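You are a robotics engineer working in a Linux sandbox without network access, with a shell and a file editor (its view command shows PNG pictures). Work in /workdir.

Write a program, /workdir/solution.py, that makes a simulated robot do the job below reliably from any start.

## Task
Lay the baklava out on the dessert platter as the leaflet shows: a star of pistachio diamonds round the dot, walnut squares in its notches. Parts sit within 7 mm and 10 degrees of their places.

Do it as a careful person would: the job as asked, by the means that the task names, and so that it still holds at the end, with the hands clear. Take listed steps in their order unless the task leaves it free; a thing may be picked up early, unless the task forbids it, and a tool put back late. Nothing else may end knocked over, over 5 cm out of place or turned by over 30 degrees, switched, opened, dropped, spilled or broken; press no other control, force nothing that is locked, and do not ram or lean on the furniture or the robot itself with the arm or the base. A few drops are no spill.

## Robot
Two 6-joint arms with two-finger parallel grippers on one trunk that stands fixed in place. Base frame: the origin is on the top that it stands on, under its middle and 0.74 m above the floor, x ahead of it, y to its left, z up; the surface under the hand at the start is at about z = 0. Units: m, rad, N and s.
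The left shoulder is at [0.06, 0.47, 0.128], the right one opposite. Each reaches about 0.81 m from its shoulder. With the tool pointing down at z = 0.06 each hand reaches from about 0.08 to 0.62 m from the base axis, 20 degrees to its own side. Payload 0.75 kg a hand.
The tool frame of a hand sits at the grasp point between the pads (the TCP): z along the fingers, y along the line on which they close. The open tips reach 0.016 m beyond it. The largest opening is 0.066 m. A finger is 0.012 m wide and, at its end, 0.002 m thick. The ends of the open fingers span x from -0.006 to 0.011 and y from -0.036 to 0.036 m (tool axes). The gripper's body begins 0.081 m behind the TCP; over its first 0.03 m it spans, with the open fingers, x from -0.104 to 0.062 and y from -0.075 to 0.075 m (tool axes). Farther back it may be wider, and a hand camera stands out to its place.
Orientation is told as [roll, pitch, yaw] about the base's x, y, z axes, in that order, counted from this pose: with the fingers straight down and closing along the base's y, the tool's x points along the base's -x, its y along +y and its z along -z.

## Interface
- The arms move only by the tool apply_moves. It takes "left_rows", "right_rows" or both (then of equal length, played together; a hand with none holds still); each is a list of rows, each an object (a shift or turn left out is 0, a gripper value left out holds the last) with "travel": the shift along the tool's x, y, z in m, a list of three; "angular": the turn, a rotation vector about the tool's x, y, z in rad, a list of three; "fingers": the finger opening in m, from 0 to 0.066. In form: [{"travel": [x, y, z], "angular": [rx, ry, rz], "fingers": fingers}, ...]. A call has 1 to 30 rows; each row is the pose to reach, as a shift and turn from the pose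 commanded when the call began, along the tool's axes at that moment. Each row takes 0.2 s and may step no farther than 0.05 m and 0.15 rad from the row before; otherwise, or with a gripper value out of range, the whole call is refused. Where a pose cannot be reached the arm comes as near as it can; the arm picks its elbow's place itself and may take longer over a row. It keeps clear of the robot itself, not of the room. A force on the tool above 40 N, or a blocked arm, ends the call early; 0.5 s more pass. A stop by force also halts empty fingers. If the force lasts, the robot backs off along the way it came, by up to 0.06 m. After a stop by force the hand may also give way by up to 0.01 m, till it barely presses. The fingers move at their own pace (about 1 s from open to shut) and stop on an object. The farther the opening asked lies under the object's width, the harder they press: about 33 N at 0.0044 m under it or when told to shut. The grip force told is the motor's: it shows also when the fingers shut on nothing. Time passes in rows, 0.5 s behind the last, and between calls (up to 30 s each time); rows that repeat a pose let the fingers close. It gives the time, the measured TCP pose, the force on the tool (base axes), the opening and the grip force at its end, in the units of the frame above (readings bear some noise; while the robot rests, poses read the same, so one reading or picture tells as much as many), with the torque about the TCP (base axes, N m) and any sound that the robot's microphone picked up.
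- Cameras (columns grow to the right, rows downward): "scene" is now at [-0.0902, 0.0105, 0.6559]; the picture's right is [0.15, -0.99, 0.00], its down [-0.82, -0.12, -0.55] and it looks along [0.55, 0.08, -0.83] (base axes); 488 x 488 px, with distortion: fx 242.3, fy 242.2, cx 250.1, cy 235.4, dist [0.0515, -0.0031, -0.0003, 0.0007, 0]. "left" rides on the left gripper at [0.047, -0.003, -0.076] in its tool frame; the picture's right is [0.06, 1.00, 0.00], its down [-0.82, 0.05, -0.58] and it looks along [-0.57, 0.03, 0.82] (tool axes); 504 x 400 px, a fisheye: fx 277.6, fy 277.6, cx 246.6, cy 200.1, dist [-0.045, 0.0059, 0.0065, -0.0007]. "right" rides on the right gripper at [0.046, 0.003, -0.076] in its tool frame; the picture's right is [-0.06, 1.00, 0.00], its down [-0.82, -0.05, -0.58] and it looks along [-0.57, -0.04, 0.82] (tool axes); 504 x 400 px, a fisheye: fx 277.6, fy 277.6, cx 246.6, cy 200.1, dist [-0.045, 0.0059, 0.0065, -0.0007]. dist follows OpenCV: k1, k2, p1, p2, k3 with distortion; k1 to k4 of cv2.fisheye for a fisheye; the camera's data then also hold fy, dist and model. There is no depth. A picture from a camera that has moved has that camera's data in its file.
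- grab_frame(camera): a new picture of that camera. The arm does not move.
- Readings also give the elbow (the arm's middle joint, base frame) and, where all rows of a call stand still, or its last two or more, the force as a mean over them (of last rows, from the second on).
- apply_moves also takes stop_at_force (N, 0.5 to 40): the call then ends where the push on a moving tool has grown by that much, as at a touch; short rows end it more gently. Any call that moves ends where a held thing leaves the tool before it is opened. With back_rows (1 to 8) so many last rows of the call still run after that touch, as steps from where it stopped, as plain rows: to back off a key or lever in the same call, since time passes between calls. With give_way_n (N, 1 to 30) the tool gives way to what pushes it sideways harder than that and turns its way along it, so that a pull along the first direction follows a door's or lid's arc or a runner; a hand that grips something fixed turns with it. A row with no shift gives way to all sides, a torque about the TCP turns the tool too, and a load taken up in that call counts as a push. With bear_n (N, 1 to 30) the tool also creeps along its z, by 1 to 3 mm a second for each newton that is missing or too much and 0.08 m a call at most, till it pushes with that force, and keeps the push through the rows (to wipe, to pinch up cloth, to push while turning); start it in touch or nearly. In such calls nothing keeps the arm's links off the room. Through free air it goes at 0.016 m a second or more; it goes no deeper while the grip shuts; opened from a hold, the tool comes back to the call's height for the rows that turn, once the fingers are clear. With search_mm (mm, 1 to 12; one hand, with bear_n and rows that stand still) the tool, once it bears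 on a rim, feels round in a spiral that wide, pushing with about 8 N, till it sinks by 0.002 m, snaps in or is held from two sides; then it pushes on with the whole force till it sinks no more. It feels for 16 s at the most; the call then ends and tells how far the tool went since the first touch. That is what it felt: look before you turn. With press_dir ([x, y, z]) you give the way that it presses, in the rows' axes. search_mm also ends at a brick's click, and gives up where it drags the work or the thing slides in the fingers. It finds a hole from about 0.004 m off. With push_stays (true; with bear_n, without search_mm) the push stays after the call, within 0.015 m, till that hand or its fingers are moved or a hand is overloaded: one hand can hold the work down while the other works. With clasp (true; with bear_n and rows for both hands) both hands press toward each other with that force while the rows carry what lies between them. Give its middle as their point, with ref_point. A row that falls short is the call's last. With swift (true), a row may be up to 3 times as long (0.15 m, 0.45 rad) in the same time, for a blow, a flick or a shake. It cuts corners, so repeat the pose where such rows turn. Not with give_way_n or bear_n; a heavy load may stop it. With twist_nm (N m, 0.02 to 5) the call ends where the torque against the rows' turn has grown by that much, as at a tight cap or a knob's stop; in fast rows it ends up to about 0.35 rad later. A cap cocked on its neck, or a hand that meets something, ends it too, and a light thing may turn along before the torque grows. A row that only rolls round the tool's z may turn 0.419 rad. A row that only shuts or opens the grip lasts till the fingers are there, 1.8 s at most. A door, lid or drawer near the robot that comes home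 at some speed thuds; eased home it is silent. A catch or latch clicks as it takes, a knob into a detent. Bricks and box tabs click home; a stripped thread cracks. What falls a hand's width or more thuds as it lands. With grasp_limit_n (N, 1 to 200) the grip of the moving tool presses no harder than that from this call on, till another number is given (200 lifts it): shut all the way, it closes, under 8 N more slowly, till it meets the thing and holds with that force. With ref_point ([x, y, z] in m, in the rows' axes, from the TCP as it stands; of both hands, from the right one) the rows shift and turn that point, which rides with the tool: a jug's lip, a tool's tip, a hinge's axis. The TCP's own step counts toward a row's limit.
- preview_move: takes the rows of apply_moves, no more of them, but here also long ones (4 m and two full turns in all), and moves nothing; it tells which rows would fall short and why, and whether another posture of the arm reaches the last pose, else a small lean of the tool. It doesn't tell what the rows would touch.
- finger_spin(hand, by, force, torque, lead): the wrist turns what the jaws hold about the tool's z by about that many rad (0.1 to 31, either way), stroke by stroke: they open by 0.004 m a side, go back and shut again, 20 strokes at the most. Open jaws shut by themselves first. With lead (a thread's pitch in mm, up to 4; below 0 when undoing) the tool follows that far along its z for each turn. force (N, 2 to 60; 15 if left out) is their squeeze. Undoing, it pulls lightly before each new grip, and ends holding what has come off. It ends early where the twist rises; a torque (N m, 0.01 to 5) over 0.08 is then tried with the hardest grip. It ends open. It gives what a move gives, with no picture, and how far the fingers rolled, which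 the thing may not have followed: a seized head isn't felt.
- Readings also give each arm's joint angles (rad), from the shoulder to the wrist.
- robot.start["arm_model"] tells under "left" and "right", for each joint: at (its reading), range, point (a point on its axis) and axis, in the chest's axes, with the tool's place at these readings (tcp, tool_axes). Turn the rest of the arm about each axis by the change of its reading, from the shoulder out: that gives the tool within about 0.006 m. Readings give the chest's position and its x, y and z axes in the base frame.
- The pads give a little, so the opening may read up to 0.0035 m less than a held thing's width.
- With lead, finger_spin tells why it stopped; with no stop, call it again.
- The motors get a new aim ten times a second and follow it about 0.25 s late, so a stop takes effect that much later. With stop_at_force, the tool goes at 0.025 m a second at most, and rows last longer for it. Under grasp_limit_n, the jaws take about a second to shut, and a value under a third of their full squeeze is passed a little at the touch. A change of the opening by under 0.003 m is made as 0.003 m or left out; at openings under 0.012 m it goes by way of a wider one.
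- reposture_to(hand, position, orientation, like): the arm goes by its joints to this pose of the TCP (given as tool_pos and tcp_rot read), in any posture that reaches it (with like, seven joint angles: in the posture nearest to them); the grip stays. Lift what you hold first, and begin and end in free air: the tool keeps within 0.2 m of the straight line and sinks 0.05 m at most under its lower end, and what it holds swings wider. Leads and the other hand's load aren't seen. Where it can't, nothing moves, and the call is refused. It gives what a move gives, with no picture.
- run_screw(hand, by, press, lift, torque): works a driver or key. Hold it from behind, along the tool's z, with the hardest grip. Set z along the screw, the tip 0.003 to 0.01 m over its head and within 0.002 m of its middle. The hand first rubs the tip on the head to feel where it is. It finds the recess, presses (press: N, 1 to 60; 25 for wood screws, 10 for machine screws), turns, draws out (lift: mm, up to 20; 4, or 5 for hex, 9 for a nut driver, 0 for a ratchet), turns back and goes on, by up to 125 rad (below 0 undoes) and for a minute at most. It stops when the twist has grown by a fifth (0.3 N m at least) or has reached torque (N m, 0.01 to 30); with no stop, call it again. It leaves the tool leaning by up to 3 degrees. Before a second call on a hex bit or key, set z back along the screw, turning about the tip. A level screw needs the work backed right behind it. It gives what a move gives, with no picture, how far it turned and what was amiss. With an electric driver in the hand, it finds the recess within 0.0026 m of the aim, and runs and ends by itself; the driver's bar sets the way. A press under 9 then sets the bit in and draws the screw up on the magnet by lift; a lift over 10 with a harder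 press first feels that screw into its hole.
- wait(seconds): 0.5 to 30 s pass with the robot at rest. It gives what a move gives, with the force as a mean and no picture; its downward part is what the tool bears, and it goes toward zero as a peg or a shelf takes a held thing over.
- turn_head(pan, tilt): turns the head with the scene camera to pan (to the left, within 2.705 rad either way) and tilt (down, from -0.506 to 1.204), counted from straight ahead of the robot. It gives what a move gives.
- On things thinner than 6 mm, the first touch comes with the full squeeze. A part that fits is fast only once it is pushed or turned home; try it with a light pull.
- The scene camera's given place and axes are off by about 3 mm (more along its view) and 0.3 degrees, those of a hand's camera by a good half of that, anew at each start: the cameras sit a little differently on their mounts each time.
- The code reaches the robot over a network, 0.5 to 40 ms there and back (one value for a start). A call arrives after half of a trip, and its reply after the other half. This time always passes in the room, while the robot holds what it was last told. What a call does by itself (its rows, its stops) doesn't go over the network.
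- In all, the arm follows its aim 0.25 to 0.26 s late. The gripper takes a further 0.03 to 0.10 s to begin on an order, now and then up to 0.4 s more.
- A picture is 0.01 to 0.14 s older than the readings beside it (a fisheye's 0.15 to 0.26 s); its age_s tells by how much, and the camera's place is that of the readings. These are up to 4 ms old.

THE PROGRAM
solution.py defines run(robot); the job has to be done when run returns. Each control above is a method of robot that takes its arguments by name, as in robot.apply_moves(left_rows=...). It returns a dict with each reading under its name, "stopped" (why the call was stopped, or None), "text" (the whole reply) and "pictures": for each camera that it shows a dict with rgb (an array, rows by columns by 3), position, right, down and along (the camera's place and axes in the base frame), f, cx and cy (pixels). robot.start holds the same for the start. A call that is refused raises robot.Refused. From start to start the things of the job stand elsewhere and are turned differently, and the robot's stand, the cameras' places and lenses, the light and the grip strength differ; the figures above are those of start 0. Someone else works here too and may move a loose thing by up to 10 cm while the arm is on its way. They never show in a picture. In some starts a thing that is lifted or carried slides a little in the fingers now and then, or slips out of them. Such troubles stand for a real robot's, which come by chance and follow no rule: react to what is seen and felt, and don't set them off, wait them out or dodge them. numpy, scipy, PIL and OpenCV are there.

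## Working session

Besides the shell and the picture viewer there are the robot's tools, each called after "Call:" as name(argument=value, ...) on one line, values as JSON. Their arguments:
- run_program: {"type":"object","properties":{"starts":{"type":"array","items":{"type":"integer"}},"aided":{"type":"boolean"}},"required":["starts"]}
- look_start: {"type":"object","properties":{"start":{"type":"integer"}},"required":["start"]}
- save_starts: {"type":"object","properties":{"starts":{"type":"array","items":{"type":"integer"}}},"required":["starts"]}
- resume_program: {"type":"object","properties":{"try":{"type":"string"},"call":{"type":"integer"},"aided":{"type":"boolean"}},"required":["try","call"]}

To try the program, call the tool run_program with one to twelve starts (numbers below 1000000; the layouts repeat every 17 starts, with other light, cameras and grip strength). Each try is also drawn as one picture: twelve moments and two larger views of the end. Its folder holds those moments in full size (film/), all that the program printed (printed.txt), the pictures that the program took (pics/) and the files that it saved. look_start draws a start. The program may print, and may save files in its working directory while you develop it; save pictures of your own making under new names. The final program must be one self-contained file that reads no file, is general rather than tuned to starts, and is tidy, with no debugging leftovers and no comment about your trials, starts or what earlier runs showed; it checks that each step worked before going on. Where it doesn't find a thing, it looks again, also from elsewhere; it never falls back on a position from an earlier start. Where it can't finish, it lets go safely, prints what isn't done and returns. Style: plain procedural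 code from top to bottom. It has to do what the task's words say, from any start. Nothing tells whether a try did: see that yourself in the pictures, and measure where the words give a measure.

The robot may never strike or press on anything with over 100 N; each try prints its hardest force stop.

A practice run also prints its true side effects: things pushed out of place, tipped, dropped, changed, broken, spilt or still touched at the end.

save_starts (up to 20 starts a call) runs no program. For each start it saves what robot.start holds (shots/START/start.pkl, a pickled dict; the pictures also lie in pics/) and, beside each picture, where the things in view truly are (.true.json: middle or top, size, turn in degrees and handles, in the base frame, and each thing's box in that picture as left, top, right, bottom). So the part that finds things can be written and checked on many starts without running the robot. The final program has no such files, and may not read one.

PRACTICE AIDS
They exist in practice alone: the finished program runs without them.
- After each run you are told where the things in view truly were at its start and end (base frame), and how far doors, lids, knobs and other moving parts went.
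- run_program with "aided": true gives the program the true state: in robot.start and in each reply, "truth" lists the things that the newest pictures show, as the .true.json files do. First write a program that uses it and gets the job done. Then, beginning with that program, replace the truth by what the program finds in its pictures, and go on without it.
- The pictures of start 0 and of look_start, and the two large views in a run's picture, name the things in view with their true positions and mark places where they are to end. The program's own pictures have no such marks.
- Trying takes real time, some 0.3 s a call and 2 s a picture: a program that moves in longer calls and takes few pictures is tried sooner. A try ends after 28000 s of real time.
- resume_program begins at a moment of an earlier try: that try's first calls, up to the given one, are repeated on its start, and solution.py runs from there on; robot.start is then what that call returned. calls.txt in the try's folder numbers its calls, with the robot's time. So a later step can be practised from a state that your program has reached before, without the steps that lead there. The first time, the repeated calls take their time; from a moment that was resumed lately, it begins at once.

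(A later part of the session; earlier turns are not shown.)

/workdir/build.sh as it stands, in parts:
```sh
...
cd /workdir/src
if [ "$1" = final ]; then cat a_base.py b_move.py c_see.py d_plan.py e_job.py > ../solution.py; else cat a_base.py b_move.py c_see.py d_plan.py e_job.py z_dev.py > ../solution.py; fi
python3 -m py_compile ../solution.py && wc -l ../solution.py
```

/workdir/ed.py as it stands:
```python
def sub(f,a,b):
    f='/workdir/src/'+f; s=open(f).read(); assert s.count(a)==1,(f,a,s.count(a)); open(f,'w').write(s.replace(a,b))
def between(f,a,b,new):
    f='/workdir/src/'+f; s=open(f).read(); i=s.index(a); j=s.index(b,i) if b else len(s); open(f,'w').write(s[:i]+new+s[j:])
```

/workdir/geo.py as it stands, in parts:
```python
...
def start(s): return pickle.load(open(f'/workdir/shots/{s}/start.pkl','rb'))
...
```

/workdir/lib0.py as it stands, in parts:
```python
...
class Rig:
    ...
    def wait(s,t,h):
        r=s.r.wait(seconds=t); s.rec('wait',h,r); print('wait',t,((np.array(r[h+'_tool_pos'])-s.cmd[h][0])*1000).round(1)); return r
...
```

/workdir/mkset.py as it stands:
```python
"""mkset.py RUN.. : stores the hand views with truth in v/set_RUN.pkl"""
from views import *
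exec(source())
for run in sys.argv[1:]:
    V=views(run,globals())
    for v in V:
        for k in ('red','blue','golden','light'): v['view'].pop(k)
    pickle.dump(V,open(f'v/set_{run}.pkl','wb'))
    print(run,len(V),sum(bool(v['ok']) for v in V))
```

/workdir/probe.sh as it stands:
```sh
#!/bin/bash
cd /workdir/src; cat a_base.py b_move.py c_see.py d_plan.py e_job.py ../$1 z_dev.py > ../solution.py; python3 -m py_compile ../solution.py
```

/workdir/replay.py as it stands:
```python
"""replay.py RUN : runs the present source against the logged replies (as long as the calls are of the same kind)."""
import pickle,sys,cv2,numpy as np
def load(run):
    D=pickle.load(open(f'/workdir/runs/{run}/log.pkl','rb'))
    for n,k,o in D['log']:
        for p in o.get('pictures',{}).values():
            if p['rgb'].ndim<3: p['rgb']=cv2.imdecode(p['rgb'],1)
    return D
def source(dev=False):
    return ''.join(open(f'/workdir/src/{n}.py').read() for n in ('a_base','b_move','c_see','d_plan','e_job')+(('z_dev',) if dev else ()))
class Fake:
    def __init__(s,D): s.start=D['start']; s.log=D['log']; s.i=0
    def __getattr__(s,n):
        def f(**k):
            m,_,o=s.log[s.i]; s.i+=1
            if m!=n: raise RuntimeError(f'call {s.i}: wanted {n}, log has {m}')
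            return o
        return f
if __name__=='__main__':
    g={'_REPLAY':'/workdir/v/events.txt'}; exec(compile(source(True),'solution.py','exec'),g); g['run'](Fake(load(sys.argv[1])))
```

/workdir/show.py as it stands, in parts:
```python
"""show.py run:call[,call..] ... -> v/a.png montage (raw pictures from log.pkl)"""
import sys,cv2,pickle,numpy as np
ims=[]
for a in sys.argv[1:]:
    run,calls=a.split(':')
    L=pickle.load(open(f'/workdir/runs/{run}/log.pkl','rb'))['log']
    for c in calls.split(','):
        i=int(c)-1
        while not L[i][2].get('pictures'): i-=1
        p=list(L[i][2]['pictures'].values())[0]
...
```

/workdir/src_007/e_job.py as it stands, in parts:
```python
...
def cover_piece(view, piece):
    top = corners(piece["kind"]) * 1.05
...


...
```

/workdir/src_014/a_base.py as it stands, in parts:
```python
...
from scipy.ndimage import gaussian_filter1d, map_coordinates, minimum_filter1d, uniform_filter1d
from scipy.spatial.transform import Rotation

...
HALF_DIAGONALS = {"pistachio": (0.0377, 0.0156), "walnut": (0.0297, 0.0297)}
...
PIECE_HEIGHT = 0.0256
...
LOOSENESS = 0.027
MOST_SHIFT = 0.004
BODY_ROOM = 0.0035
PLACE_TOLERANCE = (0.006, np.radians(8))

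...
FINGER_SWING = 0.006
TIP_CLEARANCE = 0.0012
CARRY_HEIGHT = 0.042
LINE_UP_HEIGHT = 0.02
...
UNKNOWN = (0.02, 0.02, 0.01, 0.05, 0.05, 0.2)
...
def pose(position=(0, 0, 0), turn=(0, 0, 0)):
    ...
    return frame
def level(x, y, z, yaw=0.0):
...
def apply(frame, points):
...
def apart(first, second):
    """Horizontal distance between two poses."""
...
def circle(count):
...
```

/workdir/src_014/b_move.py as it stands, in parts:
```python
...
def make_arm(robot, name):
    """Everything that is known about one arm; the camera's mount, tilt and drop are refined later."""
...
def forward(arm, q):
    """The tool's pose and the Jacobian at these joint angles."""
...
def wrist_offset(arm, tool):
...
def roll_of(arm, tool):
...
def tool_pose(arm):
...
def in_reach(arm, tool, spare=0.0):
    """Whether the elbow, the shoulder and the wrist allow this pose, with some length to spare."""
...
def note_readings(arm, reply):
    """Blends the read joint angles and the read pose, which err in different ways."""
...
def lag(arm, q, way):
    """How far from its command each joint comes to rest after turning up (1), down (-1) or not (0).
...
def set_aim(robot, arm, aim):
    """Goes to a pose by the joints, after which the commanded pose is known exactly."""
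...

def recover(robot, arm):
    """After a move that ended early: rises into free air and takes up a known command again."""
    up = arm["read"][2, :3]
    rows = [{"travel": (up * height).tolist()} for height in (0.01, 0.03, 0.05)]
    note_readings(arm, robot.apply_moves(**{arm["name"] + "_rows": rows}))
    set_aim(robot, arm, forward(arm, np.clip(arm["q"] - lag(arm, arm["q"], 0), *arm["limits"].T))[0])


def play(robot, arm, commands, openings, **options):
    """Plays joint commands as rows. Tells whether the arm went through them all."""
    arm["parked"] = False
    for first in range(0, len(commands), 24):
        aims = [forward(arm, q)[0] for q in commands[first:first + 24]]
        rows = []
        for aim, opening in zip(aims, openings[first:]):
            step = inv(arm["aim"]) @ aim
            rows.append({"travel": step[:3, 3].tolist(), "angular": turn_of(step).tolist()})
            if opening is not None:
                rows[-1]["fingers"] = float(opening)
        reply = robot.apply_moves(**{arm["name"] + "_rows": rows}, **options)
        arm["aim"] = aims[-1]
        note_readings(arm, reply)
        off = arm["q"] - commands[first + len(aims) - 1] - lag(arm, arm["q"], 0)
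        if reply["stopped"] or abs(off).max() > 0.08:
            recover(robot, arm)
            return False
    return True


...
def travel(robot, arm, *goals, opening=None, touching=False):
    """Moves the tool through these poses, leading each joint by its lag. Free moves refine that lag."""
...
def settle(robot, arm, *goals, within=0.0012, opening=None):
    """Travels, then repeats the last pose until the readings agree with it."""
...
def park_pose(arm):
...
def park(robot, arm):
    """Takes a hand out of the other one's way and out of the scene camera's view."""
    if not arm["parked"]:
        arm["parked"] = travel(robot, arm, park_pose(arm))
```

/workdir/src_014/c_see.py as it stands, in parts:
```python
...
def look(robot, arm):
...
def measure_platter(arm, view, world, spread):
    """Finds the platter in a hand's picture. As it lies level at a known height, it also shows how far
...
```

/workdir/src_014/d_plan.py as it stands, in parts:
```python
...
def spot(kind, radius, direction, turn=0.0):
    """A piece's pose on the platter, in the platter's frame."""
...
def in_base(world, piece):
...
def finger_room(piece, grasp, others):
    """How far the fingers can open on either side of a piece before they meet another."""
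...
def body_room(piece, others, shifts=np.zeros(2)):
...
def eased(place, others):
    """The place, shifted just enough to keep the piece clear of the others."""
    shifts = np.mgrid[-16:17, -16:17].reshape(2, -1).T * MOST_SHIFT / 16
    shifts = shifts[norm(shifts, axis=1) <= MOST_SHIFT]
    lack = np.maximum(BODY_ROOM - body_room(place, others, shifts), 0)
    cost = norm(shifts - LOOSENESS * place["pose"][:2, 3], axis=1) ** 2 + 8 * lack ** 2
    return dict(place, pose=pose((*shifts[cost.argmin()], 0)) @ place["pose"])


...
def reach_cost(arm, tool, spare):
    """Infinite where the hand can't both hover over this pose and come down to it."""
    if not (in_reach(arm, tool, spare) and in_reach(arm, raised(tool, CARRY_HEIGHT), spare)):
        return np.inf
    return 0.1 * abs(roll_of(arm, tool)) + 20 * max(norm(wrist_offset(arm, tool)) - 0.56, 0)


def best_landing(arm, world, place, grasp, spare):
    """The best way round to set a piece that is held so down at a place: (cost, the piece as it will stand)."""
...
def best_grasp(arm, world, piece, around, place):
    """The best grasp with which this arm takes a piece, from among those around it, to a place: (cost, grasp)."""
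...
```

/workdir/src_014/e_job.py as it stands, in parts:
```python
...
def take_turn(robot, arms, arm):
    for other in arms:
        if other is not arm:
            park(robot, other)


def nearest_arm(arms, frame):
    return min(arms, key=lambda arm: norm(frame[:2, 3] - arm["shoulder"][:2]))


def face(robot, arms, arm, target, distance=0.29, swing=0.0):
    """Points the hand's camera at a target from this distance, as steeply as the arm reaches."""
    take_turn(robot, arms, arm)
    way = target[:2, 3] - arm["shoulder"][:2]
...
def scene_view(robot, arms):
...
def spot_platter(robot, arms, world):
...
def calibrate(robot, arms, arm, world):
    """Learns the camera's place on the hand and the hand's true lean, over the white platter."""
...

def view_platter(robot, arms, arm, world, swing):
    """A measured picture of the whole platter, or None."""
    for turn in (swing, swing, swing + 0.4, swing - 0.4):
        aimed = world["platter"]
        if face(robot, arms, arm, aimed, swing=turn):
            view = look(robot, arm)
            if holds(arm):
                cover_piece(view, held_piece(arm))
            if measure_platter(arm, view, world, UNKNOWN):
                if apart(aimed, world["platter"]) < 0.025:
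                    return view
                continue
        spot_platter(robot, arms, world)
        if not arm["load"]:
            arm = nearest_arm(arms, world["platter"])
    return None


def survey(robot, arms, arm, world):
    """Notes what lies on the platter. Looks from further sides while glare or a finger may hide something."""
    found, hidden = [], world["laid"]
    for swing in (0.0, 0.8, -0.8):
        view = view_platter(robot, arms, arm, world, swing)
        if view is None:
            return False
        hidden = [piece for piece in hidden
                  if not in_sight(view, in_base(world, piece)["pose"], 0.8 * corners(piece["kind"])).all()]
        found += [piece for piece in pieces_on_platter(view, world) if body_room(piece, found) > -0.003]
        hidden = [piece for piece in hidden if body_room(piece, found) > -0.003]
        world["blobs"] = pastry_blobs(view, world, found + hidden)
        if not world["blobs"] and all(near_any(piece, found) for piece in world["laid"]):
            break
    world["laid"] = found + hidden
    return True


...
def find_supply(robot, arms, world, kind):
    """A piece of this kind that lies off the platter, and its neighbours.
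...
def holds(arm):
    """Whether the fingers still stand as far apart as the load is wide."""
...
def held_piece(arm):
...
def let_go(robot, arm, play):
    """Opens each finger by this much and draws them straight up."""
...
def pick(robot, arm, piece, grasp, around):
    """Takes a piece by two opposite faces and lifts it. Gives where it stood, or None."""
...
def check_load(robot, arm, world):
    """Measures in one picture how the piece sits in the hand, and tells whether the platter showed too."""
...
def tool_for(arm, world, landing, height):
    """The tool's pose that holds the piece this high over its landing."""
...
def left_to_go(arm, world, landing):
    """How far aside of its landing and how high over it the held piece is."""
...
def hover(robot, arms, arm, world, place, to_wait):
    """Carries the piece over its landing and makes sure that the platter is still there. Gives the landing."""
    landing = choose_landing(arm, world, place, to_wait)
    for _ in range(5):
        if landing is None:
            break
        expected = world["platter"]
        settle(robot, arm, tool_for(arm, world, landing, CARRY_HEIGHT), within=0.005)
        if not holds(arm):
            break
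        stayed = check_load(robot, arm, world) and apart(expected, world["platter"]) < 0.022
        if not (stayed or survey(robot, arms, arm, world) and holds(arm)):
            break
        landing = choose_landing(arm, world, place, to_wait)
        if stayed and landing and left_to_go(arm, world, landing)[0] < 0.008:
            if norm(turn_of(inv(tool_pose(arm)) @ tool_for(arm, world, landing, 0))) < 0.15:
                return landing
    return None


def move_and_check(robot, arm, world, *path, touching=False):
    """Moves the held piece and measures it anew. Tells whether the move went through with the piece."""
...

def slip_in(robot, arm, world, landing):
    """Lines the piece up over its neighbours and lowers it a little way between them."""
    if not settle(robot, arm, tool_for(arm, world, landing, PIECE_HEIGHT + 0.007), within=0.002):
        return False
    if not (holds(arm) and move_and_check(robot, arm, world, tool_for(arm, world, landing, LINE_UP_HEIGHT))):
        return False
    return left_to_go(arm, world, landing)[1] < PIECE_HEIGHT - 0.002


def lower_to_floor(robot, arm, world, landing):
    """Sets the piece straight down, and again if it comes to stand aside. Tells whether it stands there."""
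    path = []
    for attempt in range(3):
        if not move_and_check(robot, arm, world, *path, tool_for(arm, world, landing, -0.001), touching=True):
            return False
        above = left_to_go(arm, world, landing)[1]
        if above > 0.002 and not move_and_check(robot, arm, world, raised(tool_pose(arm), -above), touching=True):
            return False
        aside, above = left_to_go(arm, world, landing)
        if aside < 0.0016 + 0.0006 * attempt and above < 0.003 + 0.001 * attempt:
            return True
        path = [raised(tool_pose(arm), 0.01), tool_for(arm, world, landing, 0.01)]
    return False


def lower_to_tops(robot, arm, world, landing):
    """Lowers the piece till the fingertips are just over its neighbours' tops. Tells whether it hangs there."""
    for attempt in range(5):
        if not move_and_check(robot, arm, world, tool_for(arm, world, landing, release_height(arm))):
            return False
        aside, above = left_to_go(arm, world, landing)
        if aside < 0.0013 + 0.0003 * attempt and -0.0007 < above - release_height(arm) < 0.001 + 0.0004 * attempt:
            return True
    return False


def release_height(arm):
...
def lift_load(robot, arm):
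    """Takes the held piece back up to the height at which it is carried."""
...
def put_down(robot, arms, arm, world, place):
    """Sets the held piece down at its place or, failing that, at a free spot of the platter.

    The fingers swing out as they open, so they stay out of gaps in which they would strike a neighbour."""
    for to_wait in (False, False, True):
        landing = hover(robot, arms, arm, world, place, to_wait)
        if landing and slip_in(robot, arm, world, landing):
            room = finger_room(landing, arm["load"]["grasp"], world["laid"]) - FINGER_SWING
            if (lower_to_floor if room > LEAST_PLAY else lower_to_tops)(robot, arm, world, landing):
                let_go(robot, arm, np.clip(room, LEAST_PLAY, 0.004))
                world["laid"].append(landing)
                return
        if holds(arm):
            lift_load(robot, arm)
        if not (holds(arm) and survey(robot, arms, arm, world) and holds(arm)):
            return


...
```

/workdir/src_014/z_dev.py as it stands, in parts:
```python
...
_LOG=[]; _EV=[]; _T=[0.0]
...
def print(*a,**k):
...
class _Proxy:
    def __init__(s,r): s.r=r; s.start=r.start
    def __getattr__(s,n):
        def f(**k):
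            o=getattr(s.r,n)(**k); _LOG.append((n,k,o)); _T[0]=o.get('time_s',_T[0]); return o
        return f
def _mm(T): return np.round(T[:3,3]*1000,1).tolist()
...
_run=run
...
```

```bash
cd /workdir && awk '$1>=276 && $1<=283' runs/014_start3/events.txt | cut -c1-170; cat > x4.py <<'E'
from ed import *
sub('a_base.py','TIP_CLEARANCE = 0.0012','TIP_CLEARANCE = 0.0036')
sub('a_base.py','MOST_SHIFT = 0.004\n','MOST_SHIFT = 0.004\nLASTING_SHIFT = 0.002\n')
sub('a_base.py','from scipy.spatial','from scipy.sparse.csgraph import dijkstra\nfrom scipy.spatial')
between('b_move.py','def recover(','def play(','''def renew_aim(robot, arm):
    """Takes up a known command where the arm stands."""
    arm["learnt"] = np.zeros((2, 6))
    set_aim(robot, arm, forward(arm, np.clip(arm["q"] - lag(arm, arm["q"], 0), *arm["limits"].T))[0])


def drifted(arm):
    """Whether the robot's command has strayed from the one noted here, which shows as a one-sided lag."""
    return abs(arm["learnt"].mean(0)).max() > 0.007


def recover(robot, arm):
    """After a move that ended early: rises into free air and takes up a known command again."""
    up = arm["read"][2, :3]
    rows = [{"travel": (up * height).tolist()} for height in (0.01, 0.03, 0.05)]
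    note_readings(arm, robot.apply_moves(**{arm["name"] + "_rows": rows}))
    renew_aim(robot, arm)


''')
sub('b_move.py','''        arm["parked"] = travel(robot, arm, park_pose(arm))
''','''        arm["parked"] = travel(robot, arm, park_pose(arm))
    if drifted(arm):
        renew_aim(robot, arm)
''')
sub('e_job.py','''    for other in arms:
        if other is not arm:
            park(robot, other)


def nearest_arm(arms, frame):
    return min(arms, key=lambda arm: norm(frame[:2, 3] - arm["shoulder"][:2]))
''','''    for other in arms:
        if other is not arm or drifted(arm) and not arm["load"]:
            park(robot, other)


def distance_to(arm, frame):
    return norm(frame[:2, 3] - arm["shoulder"][:2])


def nearest_arm(arms, frame):
    return min(arms, key=lambda arm: distance_to(arm, frame))
''')
between('e_job.py','def view_platter(','def survey(','''def view_platter(robot, arms, arm, world, swing):
    """A measured picture of the whole platter, or None. An empty hand leaves a far platter to the other."""
    for turn in (swing, swing, swing + 0.4, swing - 0.4):
        aimed = world["platter"]
        if distance_to(arm, aimed) > 0.59 and not arm["load"]:
            arm = nearest_arm(arms, aimed)
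        if face(robot, arms, arm, aimed, swing=turn):
            view = look(robot, arm)
            if holds(arm):
                cover_piece(view, held_piece(arm))
            if measure_platter(arm, view, world, UNKNOWN):
                if apart(aimed, world["platter"]) < 0.025:
                    return view
                continue
        spot_platter(robot, arms, world)
    return None


''')
sub('d_plan.py','''    return dict(place, pose=pose((*shifts[cost.argmin()], 0)) @ place["pose"])
''','''    shift = np.r_[shifts[cost.argmin()], 0]
    return dict(place, pose=pose(shift) @ place["pose"], shift=shift)


def drawn_in(landing):
    """An eased place with only a little of its shift left, for a piece that is in between its neighbours."""
    surplus = 1 - LASTING_SHIFT / max(norm(landing["shift"]), LASTING_SHIFT)
    return dict(landing, pose=pose(-surplus * landing["shift"]) @ landing["pose"])
''')
sub('d_plan.py','20 * max(norm(wrist_offset(arm, tool)) - 0.56, 0)','2000 * max(norm(wrist_offset(arm, tool)) - 0.555, 0) ** 2')
open('/workdir/src/d_plan.py','a').write('''def way_round(arm, world, landing, goal):
    """The tool's poses up to a goal over the landing. They lead round the laid pieces rather than over them."""
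    ring = apply(world["platter"], np.vstack([0.12 * circle(16), 0.16 * circle(16)]))
    stops = [pose((*(point - goal[:3, 3])[:2], 0)) @ goal for point in ring]
    stops = [stop for stop in stops if in_reach(arm, stop, 0.015) and abs(roll_of(arm, stop) - roll_of(arm, goal)) < 1]
    stops = [tool_pose(arm), *stops, goal]
    shifts = np.array([(stop - goal)[:2, 3] for stop in stops])
    legs = np.linspace(shifts[:, None], shifts, 24)
    over = body_room(in_base(world, landing), [in_base(world, piece) for piece in world["laid"]], legs) < -0.006
    costs = 0.06 + norm(legs[-1] - legs[0], axis=-1) * (1 + 8 * over.mean(0))
    before = dijkstra(costs, indices=0, return_predecessors=True)[1]
    way = [len(stops) - 1]
    while before[way[0]] > 0:
        way.insert(0, before[way[0]])
    return [stops[index] for index in way]


''')
sub('e_job.py','''        settle(robot, arm, tool_for(arm, world, landing, CARRY_HEIGHT), within=0.005)
''','''        settle(robot, arm, *way_round(arm, world, landing, tool_for(arm, world, landing, CARRY_HEIGHT)), within=0.005)
''')
sub('e_job.py','''        if not (stayed or survey(robot, arms, arm, world) and holds(arm)):''','''        if not (stayed or view_platter(robot, arms, arm, world, 0.0) and holds(arm)):''')
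between('e_job.py','def slip_in(','def lower_to_floor(','''def slip_in(robot, arm, world, landing):
    """Lines the piece up over its neighbours and lowers it a little way between them."""
    if not settle(robot, arm, tool_for(arm, world, landing, PIECE_HEIGHT + 0.008), within=0.002):
        return False
    for _ in range(2):
        if not (holds(arm) and move_and_check(robot, arm, world, tool_for(arm, world, landing, LINE_UP_HEIGHT))):
            return False
        if left_to_go(arm, world, landing)[1] < PIECE_HEIGHT - 0.001:
            return True
    return False


''')
sub('e_job.py','-0.0007 < above - release_height(arm) < 0.001 + 0.0004 * attempt','-0.001 < above - release_height(arm) < 0.0015 + 0.0005 * attempt')
sub('e_job.py','''            room = finger_room(landing''','''            landing = drawn_in(landing)
            room = finger_room(landing''')
sub('e_job.py','''        if holds(arm):
            lift_load(robot, arm)
        if not (holds(arm) and survey(robot, arms, arm, world) and holds(arm)):
            return
''','''        if holds(arm):
            lift_load(robot, arm)
        if not holds(arm):
            return
''')
sub('e_job.py','''        if view is None:
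            return False
        hidden''','''        if view is None:
            return False
        hidden''')
E
python3 x4.py && tail -c 300 src/d_plan.py && ./build.sh
```

```text
276 travel right True goal [273.2, 78.3, 80.2] err [-0.4, 0.5, -0.3] rot [-0.1, -0.1, 0.1] w 0.0415 t 465.0
277 travel right True goal [273.2, 78.3, 67.6] err [-0.7, -1.2, -1.4] rot [0.0, 0.2, 0.1] w 0.0415 t 466.4
278 follow s 0.56 [270.6, 73.3, 52.3] moved [-0.5, -0.9, 0.0] rot [2.8, -1.0, 0.2] n [-0.8, -2.8]
278 measure_platter right True [349.5, 98.2, 8.0] yaw -6.2 tilt [1.8, -1.0] drop 1.3
278 left_to_go 2.6 18.8
278 slip_in True
279 travel right True goal [274.1, 79.9, 50.8] err [0.4, -0.4, -1.5] rot [0.0, -0.1, -0.1] w 0.0415 t 468.4
280 follow s 0.92 [272.9, 75.7, 35.2] moved [0.5, 0.6, -0.4] rot [0.3, 0.3, 0.0] n [0.2, -0.3]
280 measure_platter right True [349.2, 98.5, 8.0] yaw -6.2 tilt [2.0, -0.9] drop 1.8
280 left_to_go 1.3 1.1
281 travel right True goal [273.1, 79.8, 50.8] err [-0.1, -0.6, -1.8] rot [0.0, 0.2, -0.1] w 0.0415 t 469.7
282 follow s 0.75 [270.7, 74.2, 35.9] moved [-0.8, -1.2, 1.0] rot [2.0, -0.4, 0.6] n [-0.2, -2.0]
282 measure_platter right True [349.2, 98.2, 8.0] yaw -6.2 tilt [2.0, -1.0] drop 1.9
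282 left_to_go 1.8 2.1
282 travel right False goal [274.1, 81.1, 50.5] err [-1.1, -1.9, -1.6] rot [2.1, -0.2, 0.5] w 0.0415 t 469.7
282 lower_to_tops False
283 travel right True goal [273.0, 79.2, 68.8] err [0.6, -0.5, -1.1] rot [-0.2, -0.1, 0.1] w 0.0415 t 471.5
gs) < -0.006
    costs = 0.06 + norm(legs[-1] - legs[0], axis=-1) * (1 + 8 * over.mean(0))
    before = dijkstra(costs, indices=0, return_predecessors=True)[1]
    way = [len(stops) - 1]
    while before[way[0]] > 0:
        way.insert(0, before[way[0]])
    return [stops[index] for index in way]


1339 ../solution.py
```

```bash
cd /workdir && cat > p5.py <<'E'

def run(robot):
    arms = [make_arm(robot, name) for name in ("left", "right")]
    world = {"platter": level(0, 0, 0), "source": level(0, 0, 0), "laid": [], "blobs": [],
             "supply": {kind: [] for kind in HALF_DIAGONALS}}
    for arm in arms:
        set_aim(robot, arm, park_pose(arm))
        arm["parked"] = True
    spot_platter(robot, arms, world)
    for arm in arms[::-1]:
        calibrate(robot, arms, arm, world)
    survey(robot, arms, arm, world)
    if len(world["laid"]) >= 8:
        kind, arm = "walnut", arms[1]
        drops = [(0.084, 0, 0), (0.156, 290, 0), (0.068, 247.5, 0), (0.079, 149, 0), (0.074, 202.5, 40), (0.132, 240, 20), (0.07, 315, 45), (0.015, 90, 10)]
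    else:
        kind, arm = "pistachio", arms[0]
        drops = [(0.045, 38, 7), (0.153, 100, 90), (0.055, 163, 15), (0.045, 270, 80)]
    for r, a, t in drops:
        place = spot(kind, r, a, t)
        for _ in range(4):
            leads = [p for p in world["supply"][kind] if apart(p["pose"], world["platter"]) > 0.19]
            piece, around = find_supply(robot, arms, world, kind)
            if piece is None: return
            if apart(piece["pose"], world["platter"]) < 0.19:
                piece = min((p for p in around if p["kind"] == kind and apart(p["pose"], world["platter"]) > 0.19), key=lambda p: apart(p["pose"], world["platter"]))
                around = [p for p in around if p is not piece]
            grasp = best_grasp(arm, world, piece, around, place)[1]
            if grasp is None: break
            take_turn(robot, arms, arm)
            pick(robot, arm, piece, grasp, around)
            if holds(arm): break
        if not holds(arm):
            print("skip", r, a); continue
        landing = best_landing(arm, world, place, arm["load"]["grasp"], 0)[1]
        for _ in range(2):
            settle(robot, arm, tool_for(arm, world, landing, CARRY_HEIGHT + 0.002), within=0.003)
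            if holds(arm): check_load(robot, arm, world)
        let_go(robot, arm, 0.008)
        T = _LOG[-1][2]["truth"]; c = in_base(world, landing)["pose"][:3, 3]
        t = min((t for t in T if "bakl" in t["name"] and (t["name"][0] == kind[0])), key=lambda t: norm(np.array(t["centre"][:2]) - c[:2]) - (0.03 if t["tilt"] > 3 or t["centre"][2] > 0.03 else 0))
        print("drop", len(_LOG), r, a, np.round(c, 3), t["centre"], t["yaw"], t["tilt"])
        target = level(*c[:2], 0.033)
        for swing in (0, 1.3, -1.3):
            if face(robot, arms, nearest_arm(arms, target), target, 0.17, swing):
                look(robot, nearest_arm(arms, target))
    for swing in (0, 0.8, -0.8):
        view_platter(robot, arms, arm, world, swing)
    take_turn(robot, arms, None)
    scene_view(robot, arms)
E
./probe.sh p5.py
```

```text
(no output)
```

Call:
resume_program(try="014_start1", call=188, aided=true)

```text
start 1: the program ran to its end; ended at 311 s after 0 calls; force stops 0; side effects: none; picture: runs/015_start1/film.png
truly, at the start (base frame, m): dessert platter middle [0.292, -0.044, 0.008], turned 89.0 degrees; pistachio baklava middle [0.212, 0.322, 0.018], turned -93.0 degrees; pistachio baklava middle [0.202, 0.217, 0.018], turned -95.0 degrees; pistachio baklava middle [0.283, 0.319, 0.018], turned -98.0 degrees; pistachio baklava middle [0.278, 0.209, 0.018], turned -96.0 degrees; pistachio baklava middle [0.36, 0.314, 0.018], turned -90.0 degrees; pistachio baklava middle [0.351, 0.205, 0.018], turned -94.0 degrees; pistachio baklava middle [0.43, 0.309, 0.018], turned -93.0 degrees; pistachio baklava middle [0.427, 0.203, 0.018], turned -98.0 degrees; walnut baklava middle [0.239, -0.304, 0.018], turned -96.0 degrees; walnut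 baklava middle [0.235, -0.387, 0.018], turned -98.0 degrees; walnut baklava middle [0.31, -0.308, 0.018], turned -93.0 degrees; walnut baklava middle [0.306, -0.389, 0.018], turned -95.0 degrees; walnut baklava middle [0.385, -0.312, 0.018], turned -97.0 degrees; walnut baklava middle [0.381, -0.394, 0.018], turned -90.0 degrees; walnut baklava middle [0.459, -0.314, 0.018], turned -90.0 degrees
truly, at the end (base frame, m): dessert platter middle [0.292, -0.044, 0.008], turned 89.0 degrees; pistachio baklava middle [0.323, -0.013, 0.022], turned -136.0 degrees; pistachio baklava middle [0.323, -0.076, 0.022], turned -46.0 degrees; pistachio baklava middle [0.259, -0.075, 0.022], turned -136.0 degrees; pistachio baklava middle [0.336, -0.045, 0.022], turned 0.0 degrees; pistachio baklava middle [0.292, 0.0, 0.022], turned -91.0 degrees; pistachio baklava middle [0.292, -0.089, 0.022], turned -91.0 degrees; pistachio baklava middle [0.26, -0.011, 0.022], turned 134.0 degrees; pistachio baklava middle [0.247, -0.044, 0.022], turned 179.0 degrees; walnut baklava middle [0.239, -0.304, 0.018], turned -96.0 degrees; walnut baklava middle [0.235, -0.387, 0.018], turned -98.0 degrees; walnut baklava middle [0.31, -0.308, 0.018], turned -93.0 degrees; walnut baklava middle [0.306, -0.389, 0.018], turned -95.0 degrees; walnut baklava middle [0.385, -0.312, 0.018], turned -97.0 degrees; walnut baklava middle [0.381, -0.394, 0.018], turned -90.0 degrees; walnut baklava middle [0.459, -0.314, 0.018], turned -90.0 degrees
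Traceback (most recent call last):
  File "solution.py", line 1382, in run
    try: _run(_Proxy(robot))
         ~~~~^^^^^^^^^^^^^^^
  File "solution.py", line 1277, in run
    arms = [make_arm(robot, name) for name in ("left", "right")]
            ~~~~~~~~^^^^^^^^^^^^^
  File "solution.py", line 171, in make_arm
    arm["mount"] = inv(arm["read"]) @ camera_pose(start["pictures"][name])
                                                  ~~~~~~~~~~~~~~~~~^^^^^^
KeyError: 'left'

calls 0 pics 0 sim 0.0 cpu 0 stops []
```

Call:
resume_program(try="014_start1", call=95, aided=true)

```text
start 1: the program ran to its end; ended at 162 s after 0 calls; force stops 0; side effects: none; picture: runs/016_start1/film.png
truly, at the start (base frame, m): dessert platter middle [0.292, -0.044, 0.008], turned 89.0 degrees; pistachio baklava middle [0.212, 0.322, 0.018], turned -93.0 degrees; pistachio baklava middle [0.202, 0.217, 0.018], turned -95.0 degrees; pistachio baklava middle [0.283, 0.319, 0.018], turned -98.0 degrees; pistachio baklava middle [0.278, 0.209, 0.018], turned -96.0 degrees; pistachio baklava middle [0.36, 0.314, 0.018], turned -90.0 degrees; pistachio baklava middle [0.351, 0.205, 0.018], turned -94.0 degrees; pistachio baklava middle [0.43, 0.309, 0.018], turned -93.0 degrees; pistachio baklava middle [0.427, 0.203, 0.018], turned -98.0 degrees; walnut baklava middle [0.239, -0.304, 0.018], turned -96.0 degrees; walnut baklava middle [0.235, -0.387, 0.018], turned -98.0 degrees; walnut baklava middle [0.31, -0.308, 0.018], turned -93.0 degrees; walnut baklava middle [0.306, -0.389, 0.018], turned -95.0 degrees; walnut baklava middle [0.385, -0.312, 0.018], turned -97.0 degrees; walnut baklava middle [0.381, -0.394, 0.018], turned -90.0 degrees;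 walnut baklava middle [0.459, -0.314, 0.018], turned -90.0 degrees
truly, at the end (base frame, m): dessert platter middle [0.292, -0.044, 0.008], turned 89.0 degrees; pistachio baklava middle [0.212, 0.322, 0.018], turned -93.0 degrees; pistachio baklava middle [0.202, 0.217, 0.018], turned -95.0 degrees; pistachio baklava middle [0.283, 0.319, 0.018], turned -98.0 degrees; pistachio baklava middle [0.336, -0.045, 0.022], turned 0.0 degrees; pistachio baklava middle [0.292, 0.0, 0.022], turned -91.0 degrees; pistachio baklava middle [0.292, -0.089, 0.022], turned -91.0 degrees; pistachio baklava middle [0.43, 0.309, 0.018], turned -93.0 degrees; pistachio baklava middle [0.247, -0.044, 0.022], turned 179.0 degrees; walnut baklava middle [0.239, -0.304, 0.018], turned -96.0 degrees; walnut baklava middle [0.235, -0.387, 0.018], turned -98.0 degrees; walnut baklava middle [0.31, -0.308, 0.018], turned -93.0 degrees; walnut baklava middle [0.306, -0.389, 0.018], turned -95.0 degrees; walnut baklava middle [0.385, -0.312, 0.018], turned -97.0 degrees; walnut baklava middle [0.381, -0.394, 0.018], turned -90.0 degrees; walnut baklava middle [0.459, -0.314, 0.018], turned -90.0 degrees
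Traceback (most recent call last):
  File "solution.py", line 1382, in run
    try: _run(_Proxy(robot))
         ~~~~^^^^^^^^^^^^^^^
  File "solution.py", line 1277, in run
    arms = [make_arm(robot, name) for name in ("left", "right")]
            ~~~~~~~~^^^^^^^^^^^^^
  File "solution.py", line 171, in make_arm
    arm["mount"] = inv(arm["read"]) @ camera_pose(start["pictures"][name])
                                                  ~~~~~~~~~~~~~~~~~^^^^^^
KeyError: 'left'

calls 0 pics 0 sim 0.0 cpu 0 stops []
```

```bash
cd /workdir && python3 - <<'E'
from ed import *
sub('z_dev.py','''    def __init__(s,r): s.r=r; s.start=r.start
''','''    def __init__(s,r):
        s.r=r; s.start=dict(r.start)
        if not {'left','right'}<=set(s.start.get('pictures',{})):
            s.start.update(r.wait(seconds=0.5)); s.start['pictures']={h:r.grab_frame(camera=h)['pictures'][h] for h in ('left','right')}
''')
sub('z_dev.py','''    try: _run(_Proxy(robot))''','''    robot=_Proxy(robot)
    try: _run(robot)''')
E
./probe.sh p5.py
```

```text
(no output)
```

Call:
resume_program(try="014_start1", call=188, aided=true)

```text
start 1: the program ran to its end; ended at 662 s after 204 calls; force stops 0; side effects: none; picture: runs/017_start1/film.png
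truly, at the start (base frame, m): dessert platter middle [0.292, -0.044, 0.008], turned 89.0 degrees; pistachio baklava middle [0.212, 0.322, 0.018], turned -93.0 degrees; pistachio baklava middle [0.202, 0.217, 0.018], turned -95.0 degrees; pistachio baklava middle [0.283, 0.319, 0.018], turned -98.0 degrees; pistachio baklava middle [0.278, 0.209, 0.018], turned -96.0 degrees; pistachio baklava middle [0.36, 0.314, 0.018], turned -90.0 degrees; pistachio baklava middle [0.351, 0.205, 0.018], turned -94.0 degrees; pistachio baklava middle [0.43, 0.309, 0.018], turned -93.0 degrees; pistachio baklava middle [0.427, 0.203, 0.018], turned -98.0 degrees; walnut baklava middle [0.239, -0.304, 0.018], turned -96.0 degrees; walnut baklava middle [0.235, -0.387, 0.018], turned -98.0 degrees; walnut baklava middle [0.31, -0.308, 0.018], turned -93.0 degrees; walnut baklava middle [0.306, -0.389, 0.018], turned -95.0 degrees; walnut baklava middle [0.385, -0.312, 0.018], turned -97.0 degrees; walnut baklava middle [0.381, -0.394, 0.018], turned -90.0 degrees; walnut baklava middle [0.459, -0.314, 0.018], turned -90.0 degrees
truly, at the end (base frame, m): dessert platter middle [0.292, -0.044, 0.008], turned 89.0 degrees; pistachio baklava middle [0.323, -0.013, 0.022], turned -136.0 degrees; pistachio baklava middle [0.323, -0.076, 0.022], turned -46.0 degrees; pistachio baklava middle [0.266, -0.033, 0.022], turned 167.0 degrees; pistachio baklava middle [0.336, -0.045, 0.022], turned -1.0 degrees; pistachio baklava middle [0.293, 0.001, 0.022], turned -90.0 degrees; pistachio baklava middle [0.292, -0.089, 0.022], turned -91.0 degrees; pistachio baklava middle [0.261, 0.008, 0.022], turned 126.0 degrees; pistachio baklava middle [0.236, -0.009, 0.022], turned 167.0 degrees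; walnut baklava middle [0.34, -0.093, 0.049], turned -146.0 degrees; walnut baklava middle [0.291, -0.031, 0.049], turned -36.0 degrees; walnut baklava middle [0.401, -0.025, 0.03], turned -93.0 degrees; walnut baklava middle [0.225, -0.003, 0.049], turned 11.0 degrees; walnut baklava middle [0.344, -0.206, 0.023], turned -23.0 degrees; walnut baklava middle [0.234, -0.111, 0.029], turned -10.0 degrees; walnut baklava middle [0.218, -0.052, 0.022], turned -11.0 degrees
drop 26 0.084 0 [ 0.371 -0.039  0.034] [0.401, -0.025, 0.03] -93.0 89
drop 48 0.156 290 [ 0.339 -0.186  0.034] [0.344, -0.206, 0.023] -23.0 22
drop 70 0.068 247.5 [ 0.258 -0.1    0.034] [0.239, -0.117, 0.029] -20.0 90
drop 94 0.079 149 [0.216 0.004 0.034] [0.225, -0.003, 0.049] 11.0 0
drop 119 0.074 202.5 [ 0.214 -0.065  0.034] [0.218, -0.052, 0.022] -11.0 0
drop 140 0.132 240 [ 0.217 -0.151  0.034] [0.234, -0.111, 0.029] -10.0 90
drop 164 0.07 315 [ 0.335 -0.089  0.034] [0.339, -0.095, 0.049] -137.0 0
drop 186 0.015 90 [ 0.285 -0.023  0.034] [0.291, -0.031, 0.049] -36.0 0
calls 201 pics 75 sim 661.6 cpu 33 stops []
n=8 blobs [] yaw -0.5 p135:3.2/0 p181:1.7/0 p224:2.2/1 p271:2.4/1 p315:0.7/1 p360:0.7/0 p47:2.0/0 p91:1.0/0
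```

Call:
resume_program(try="014_start1", call=95, aided=true)

```text
start 1: the program ran to its end; ended at 469 s after 146 calls; force stops 0; side effects: none; picture: runs/018_start1/film.png
truly, at the start (base frame, m): dessert platter middle [0.292, -0.044, 0.008], turned 89.0 degrees; pistachio baklava middle [0.212, 0.322, 0.018], turned -93.0 degrees; pistachio baklava middle [0.202, 0.217, 0.018], turned -95.0 degrees; pistachio baklava middle [0.283, 0.319, 0.018], turned -98.0 degrees; pistachio baklava middle [0.278, 0.209, 0.018], turned -96.0 degrees; pistachio baklava middle [0.36, 0.314, 0.018], turned -90.0 degrees; pistachio baklava middle [0.351, 0.205, 0.018], turned -94.0 degrees; pistachio baklava middle [0.43, 0.309, 0.018], turned -93.0 degrees; pistachio baklava middle [0.427, 0.203, 0.018], turned -98.0 degrees; walnut baklava middle [0.239, -0.304, 0.018], turned -96.0 degrees; walnut baklava middle [0.235, -0.387, 0.018], turned -98.0 degrees; walnut baklava middle [0.31, -0.308, 0.018], turned -93.0 degrees; walnut baklava middle [0.306, -0.389, 0.018], turned -95.0 degrees; walnut baklava middle [0.385, -0.312, 0.018], turned -97.0 degrees; walnut baklava middle [0.381, -0.394, 0.018], turned -90.0 degrees; walnut baklava middle [0.459, -0.314, 0.018], turned -90.0 degrees
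truly, at the end (base frame, m): dessert platter middle [0.292, -0.044, 0.008], turned 89.0 degrees; pistachio baklava middle [0.265, 0.127, 0.015], turned 10.0 degrees; pistachio baklava middle [0.233, -0.011, 0.022], turned 13.0 degrees; pistachio baklava middle [0.326, -0.016, 0.022], turned 44.0 degrees; pistachio baklava middle [0.336, -0.045, 0.022], turned 0.0 degrees; pistachio baklava middle [0.292, 0.0, 0.022], turned -91.0 degrees; pistachio baklava middle [0.292, -0.089, 0.022], turned -91.0 degrees; pistachio baklava middle [0.289, -0.087, 0.049], turned -11.0 degrees; pistachio baklava middle [0.247, -0.044, 0.022], turned 179.0 degrees; walnut baklava middle [0.239, -0.304, 0.018], turned -96.0 degrees; walnut baklava middle [0.235, -0.387, 0.018], turned -98.0 degrees; walnut baklava middle [0.31, -0.308, 0.018], turned -93.0 degrees; walnut baklava middle [0.306, -0.389, 0.018], turned -95.0 degrees; walnut baklava middle [0.385, -0.312, 0.018], turned -97.0 degrees; walnut baklava middle [0.381, -0.394, 0.018], turned -90.0 degrees; walnut baklava middle [0.459, -0.314, 0.018], turned -90.0 degrees
drop 29 0.045 38 [ 0.331 -0.017  0.034] [0.326, -0.016, 0.022] 44.0 0
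drop 52 0.153 100 [0.27  0.108 0.034] [0.265, 0.127, 0.015] 10.0 90
drop 74 0.055 163 [ 0.242 -0.028  0.034] [0.233, -0.011, 0.022] 13.0 90
drop 125 0.045 270 [ 0.295 -0.09   0.034] [0.289, -0.087, 0.049] -11.0 0
calls 143 pics 51 sim 468.6 cpu 38 stops []
n=4 blobs [] yaw -2.8 p181:1.9/0 p271:2.6/0 p360:1.1/0 p91:1.0/0
```

```bash
cd /workdir; python3 show.py 017_start1:28,30,32,50,72,74,96,98,166,188,192,196
```

```text
(no output)
```

View /workdir/v/a.png

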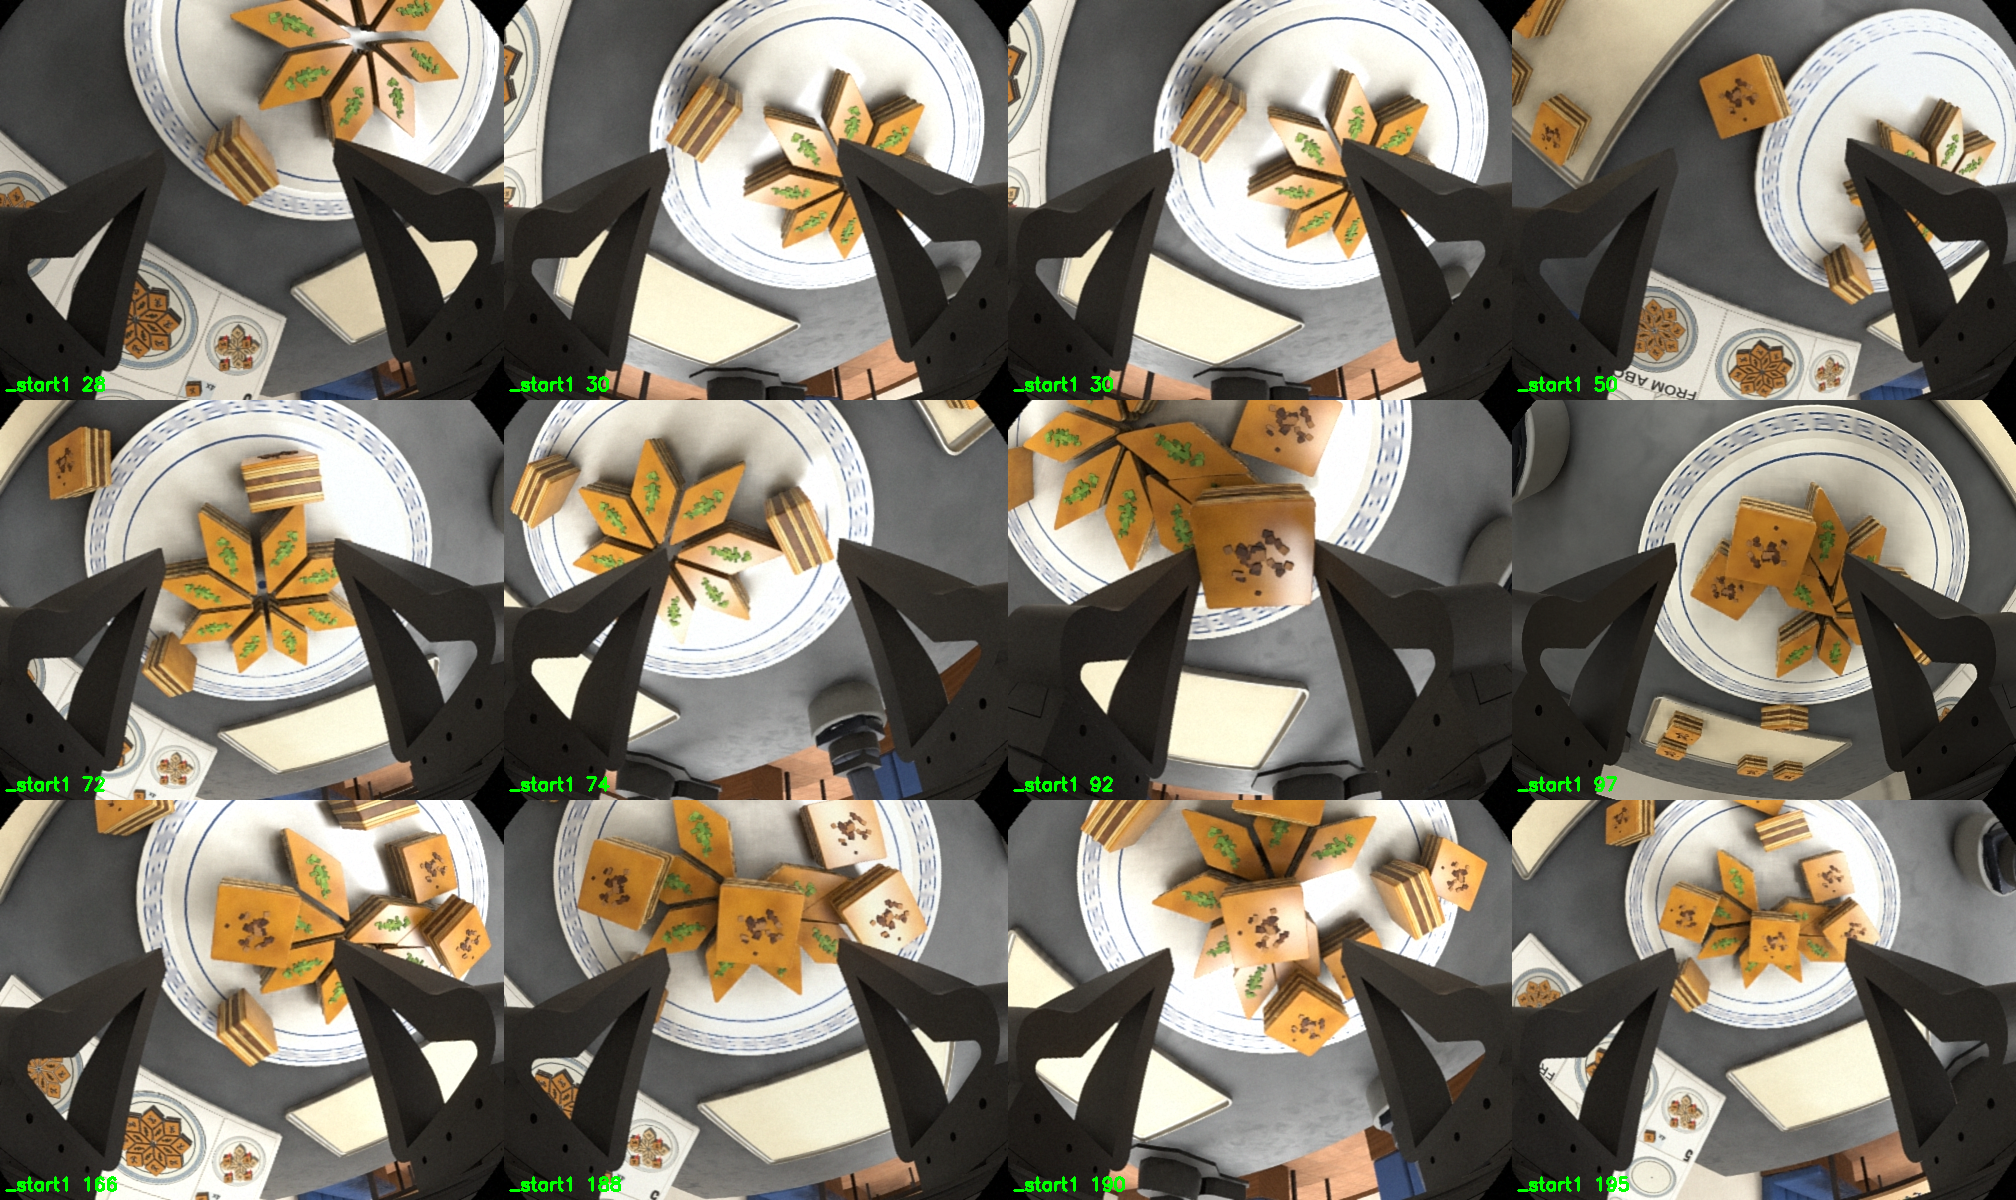

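```bash
cd /workdir && cat ev.py | head -30; python3 mkset.py 017_start1 018_start1 & python3 mkset.py 014_start5; wait; python3 show.py 018_start1:54,56,58,76,78,80,127,129,131,137,139,141
```

```text
from replay import *
import glob
def sets(pat='007*'):
    for f in sorted(glob.glob(f'/workdir/v/set_{pat}.pkl')):
        for v in pickle.load(open(f,'rb')):
            rgb=v['rgb'].astype('f4'); r,b=rgb[...,0],rgb[...,2]
            v['view'].update(red=r,blue=b,golden=(r-b)/(r+10),light=np.log(r+100)); v['run']=f.split('set_')[1][:-4]
            yield v
def true_pieces(v,g):
    """true pieces in the (estimated) platter's frame convention"""
    T=[t for t in v['truth'] if t['name']=='dessert platter']
    if not T: return None
    y=np.radians(T[0]['yaw']); y=g['yaw_of'](v['platter'])+g['wrap'](y-g['yaw_of'](v['platter']),np.pi/4)
    P=g['level'](*T[0]['centre'][:2],0.008,y); out=[]
    for t in v['truth']:
        if 'baklava' in t['name']:
            k=t['name'].split()[0]
            out.append(dict(kind=k,tilt=t['tilt'],foot=t['foot_top_z'][0],pose=np.linalg.inv(P)@g['level'](*t['centre'][:2],t['foot_top_z'][0]+g['PIECE_HEIGHT'],np.radians(t['yaw']+(45 if k=='walnut' else 0)))))
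    return out
017_start1 71 39
018_start1 47 22
014_start5 187 114
```

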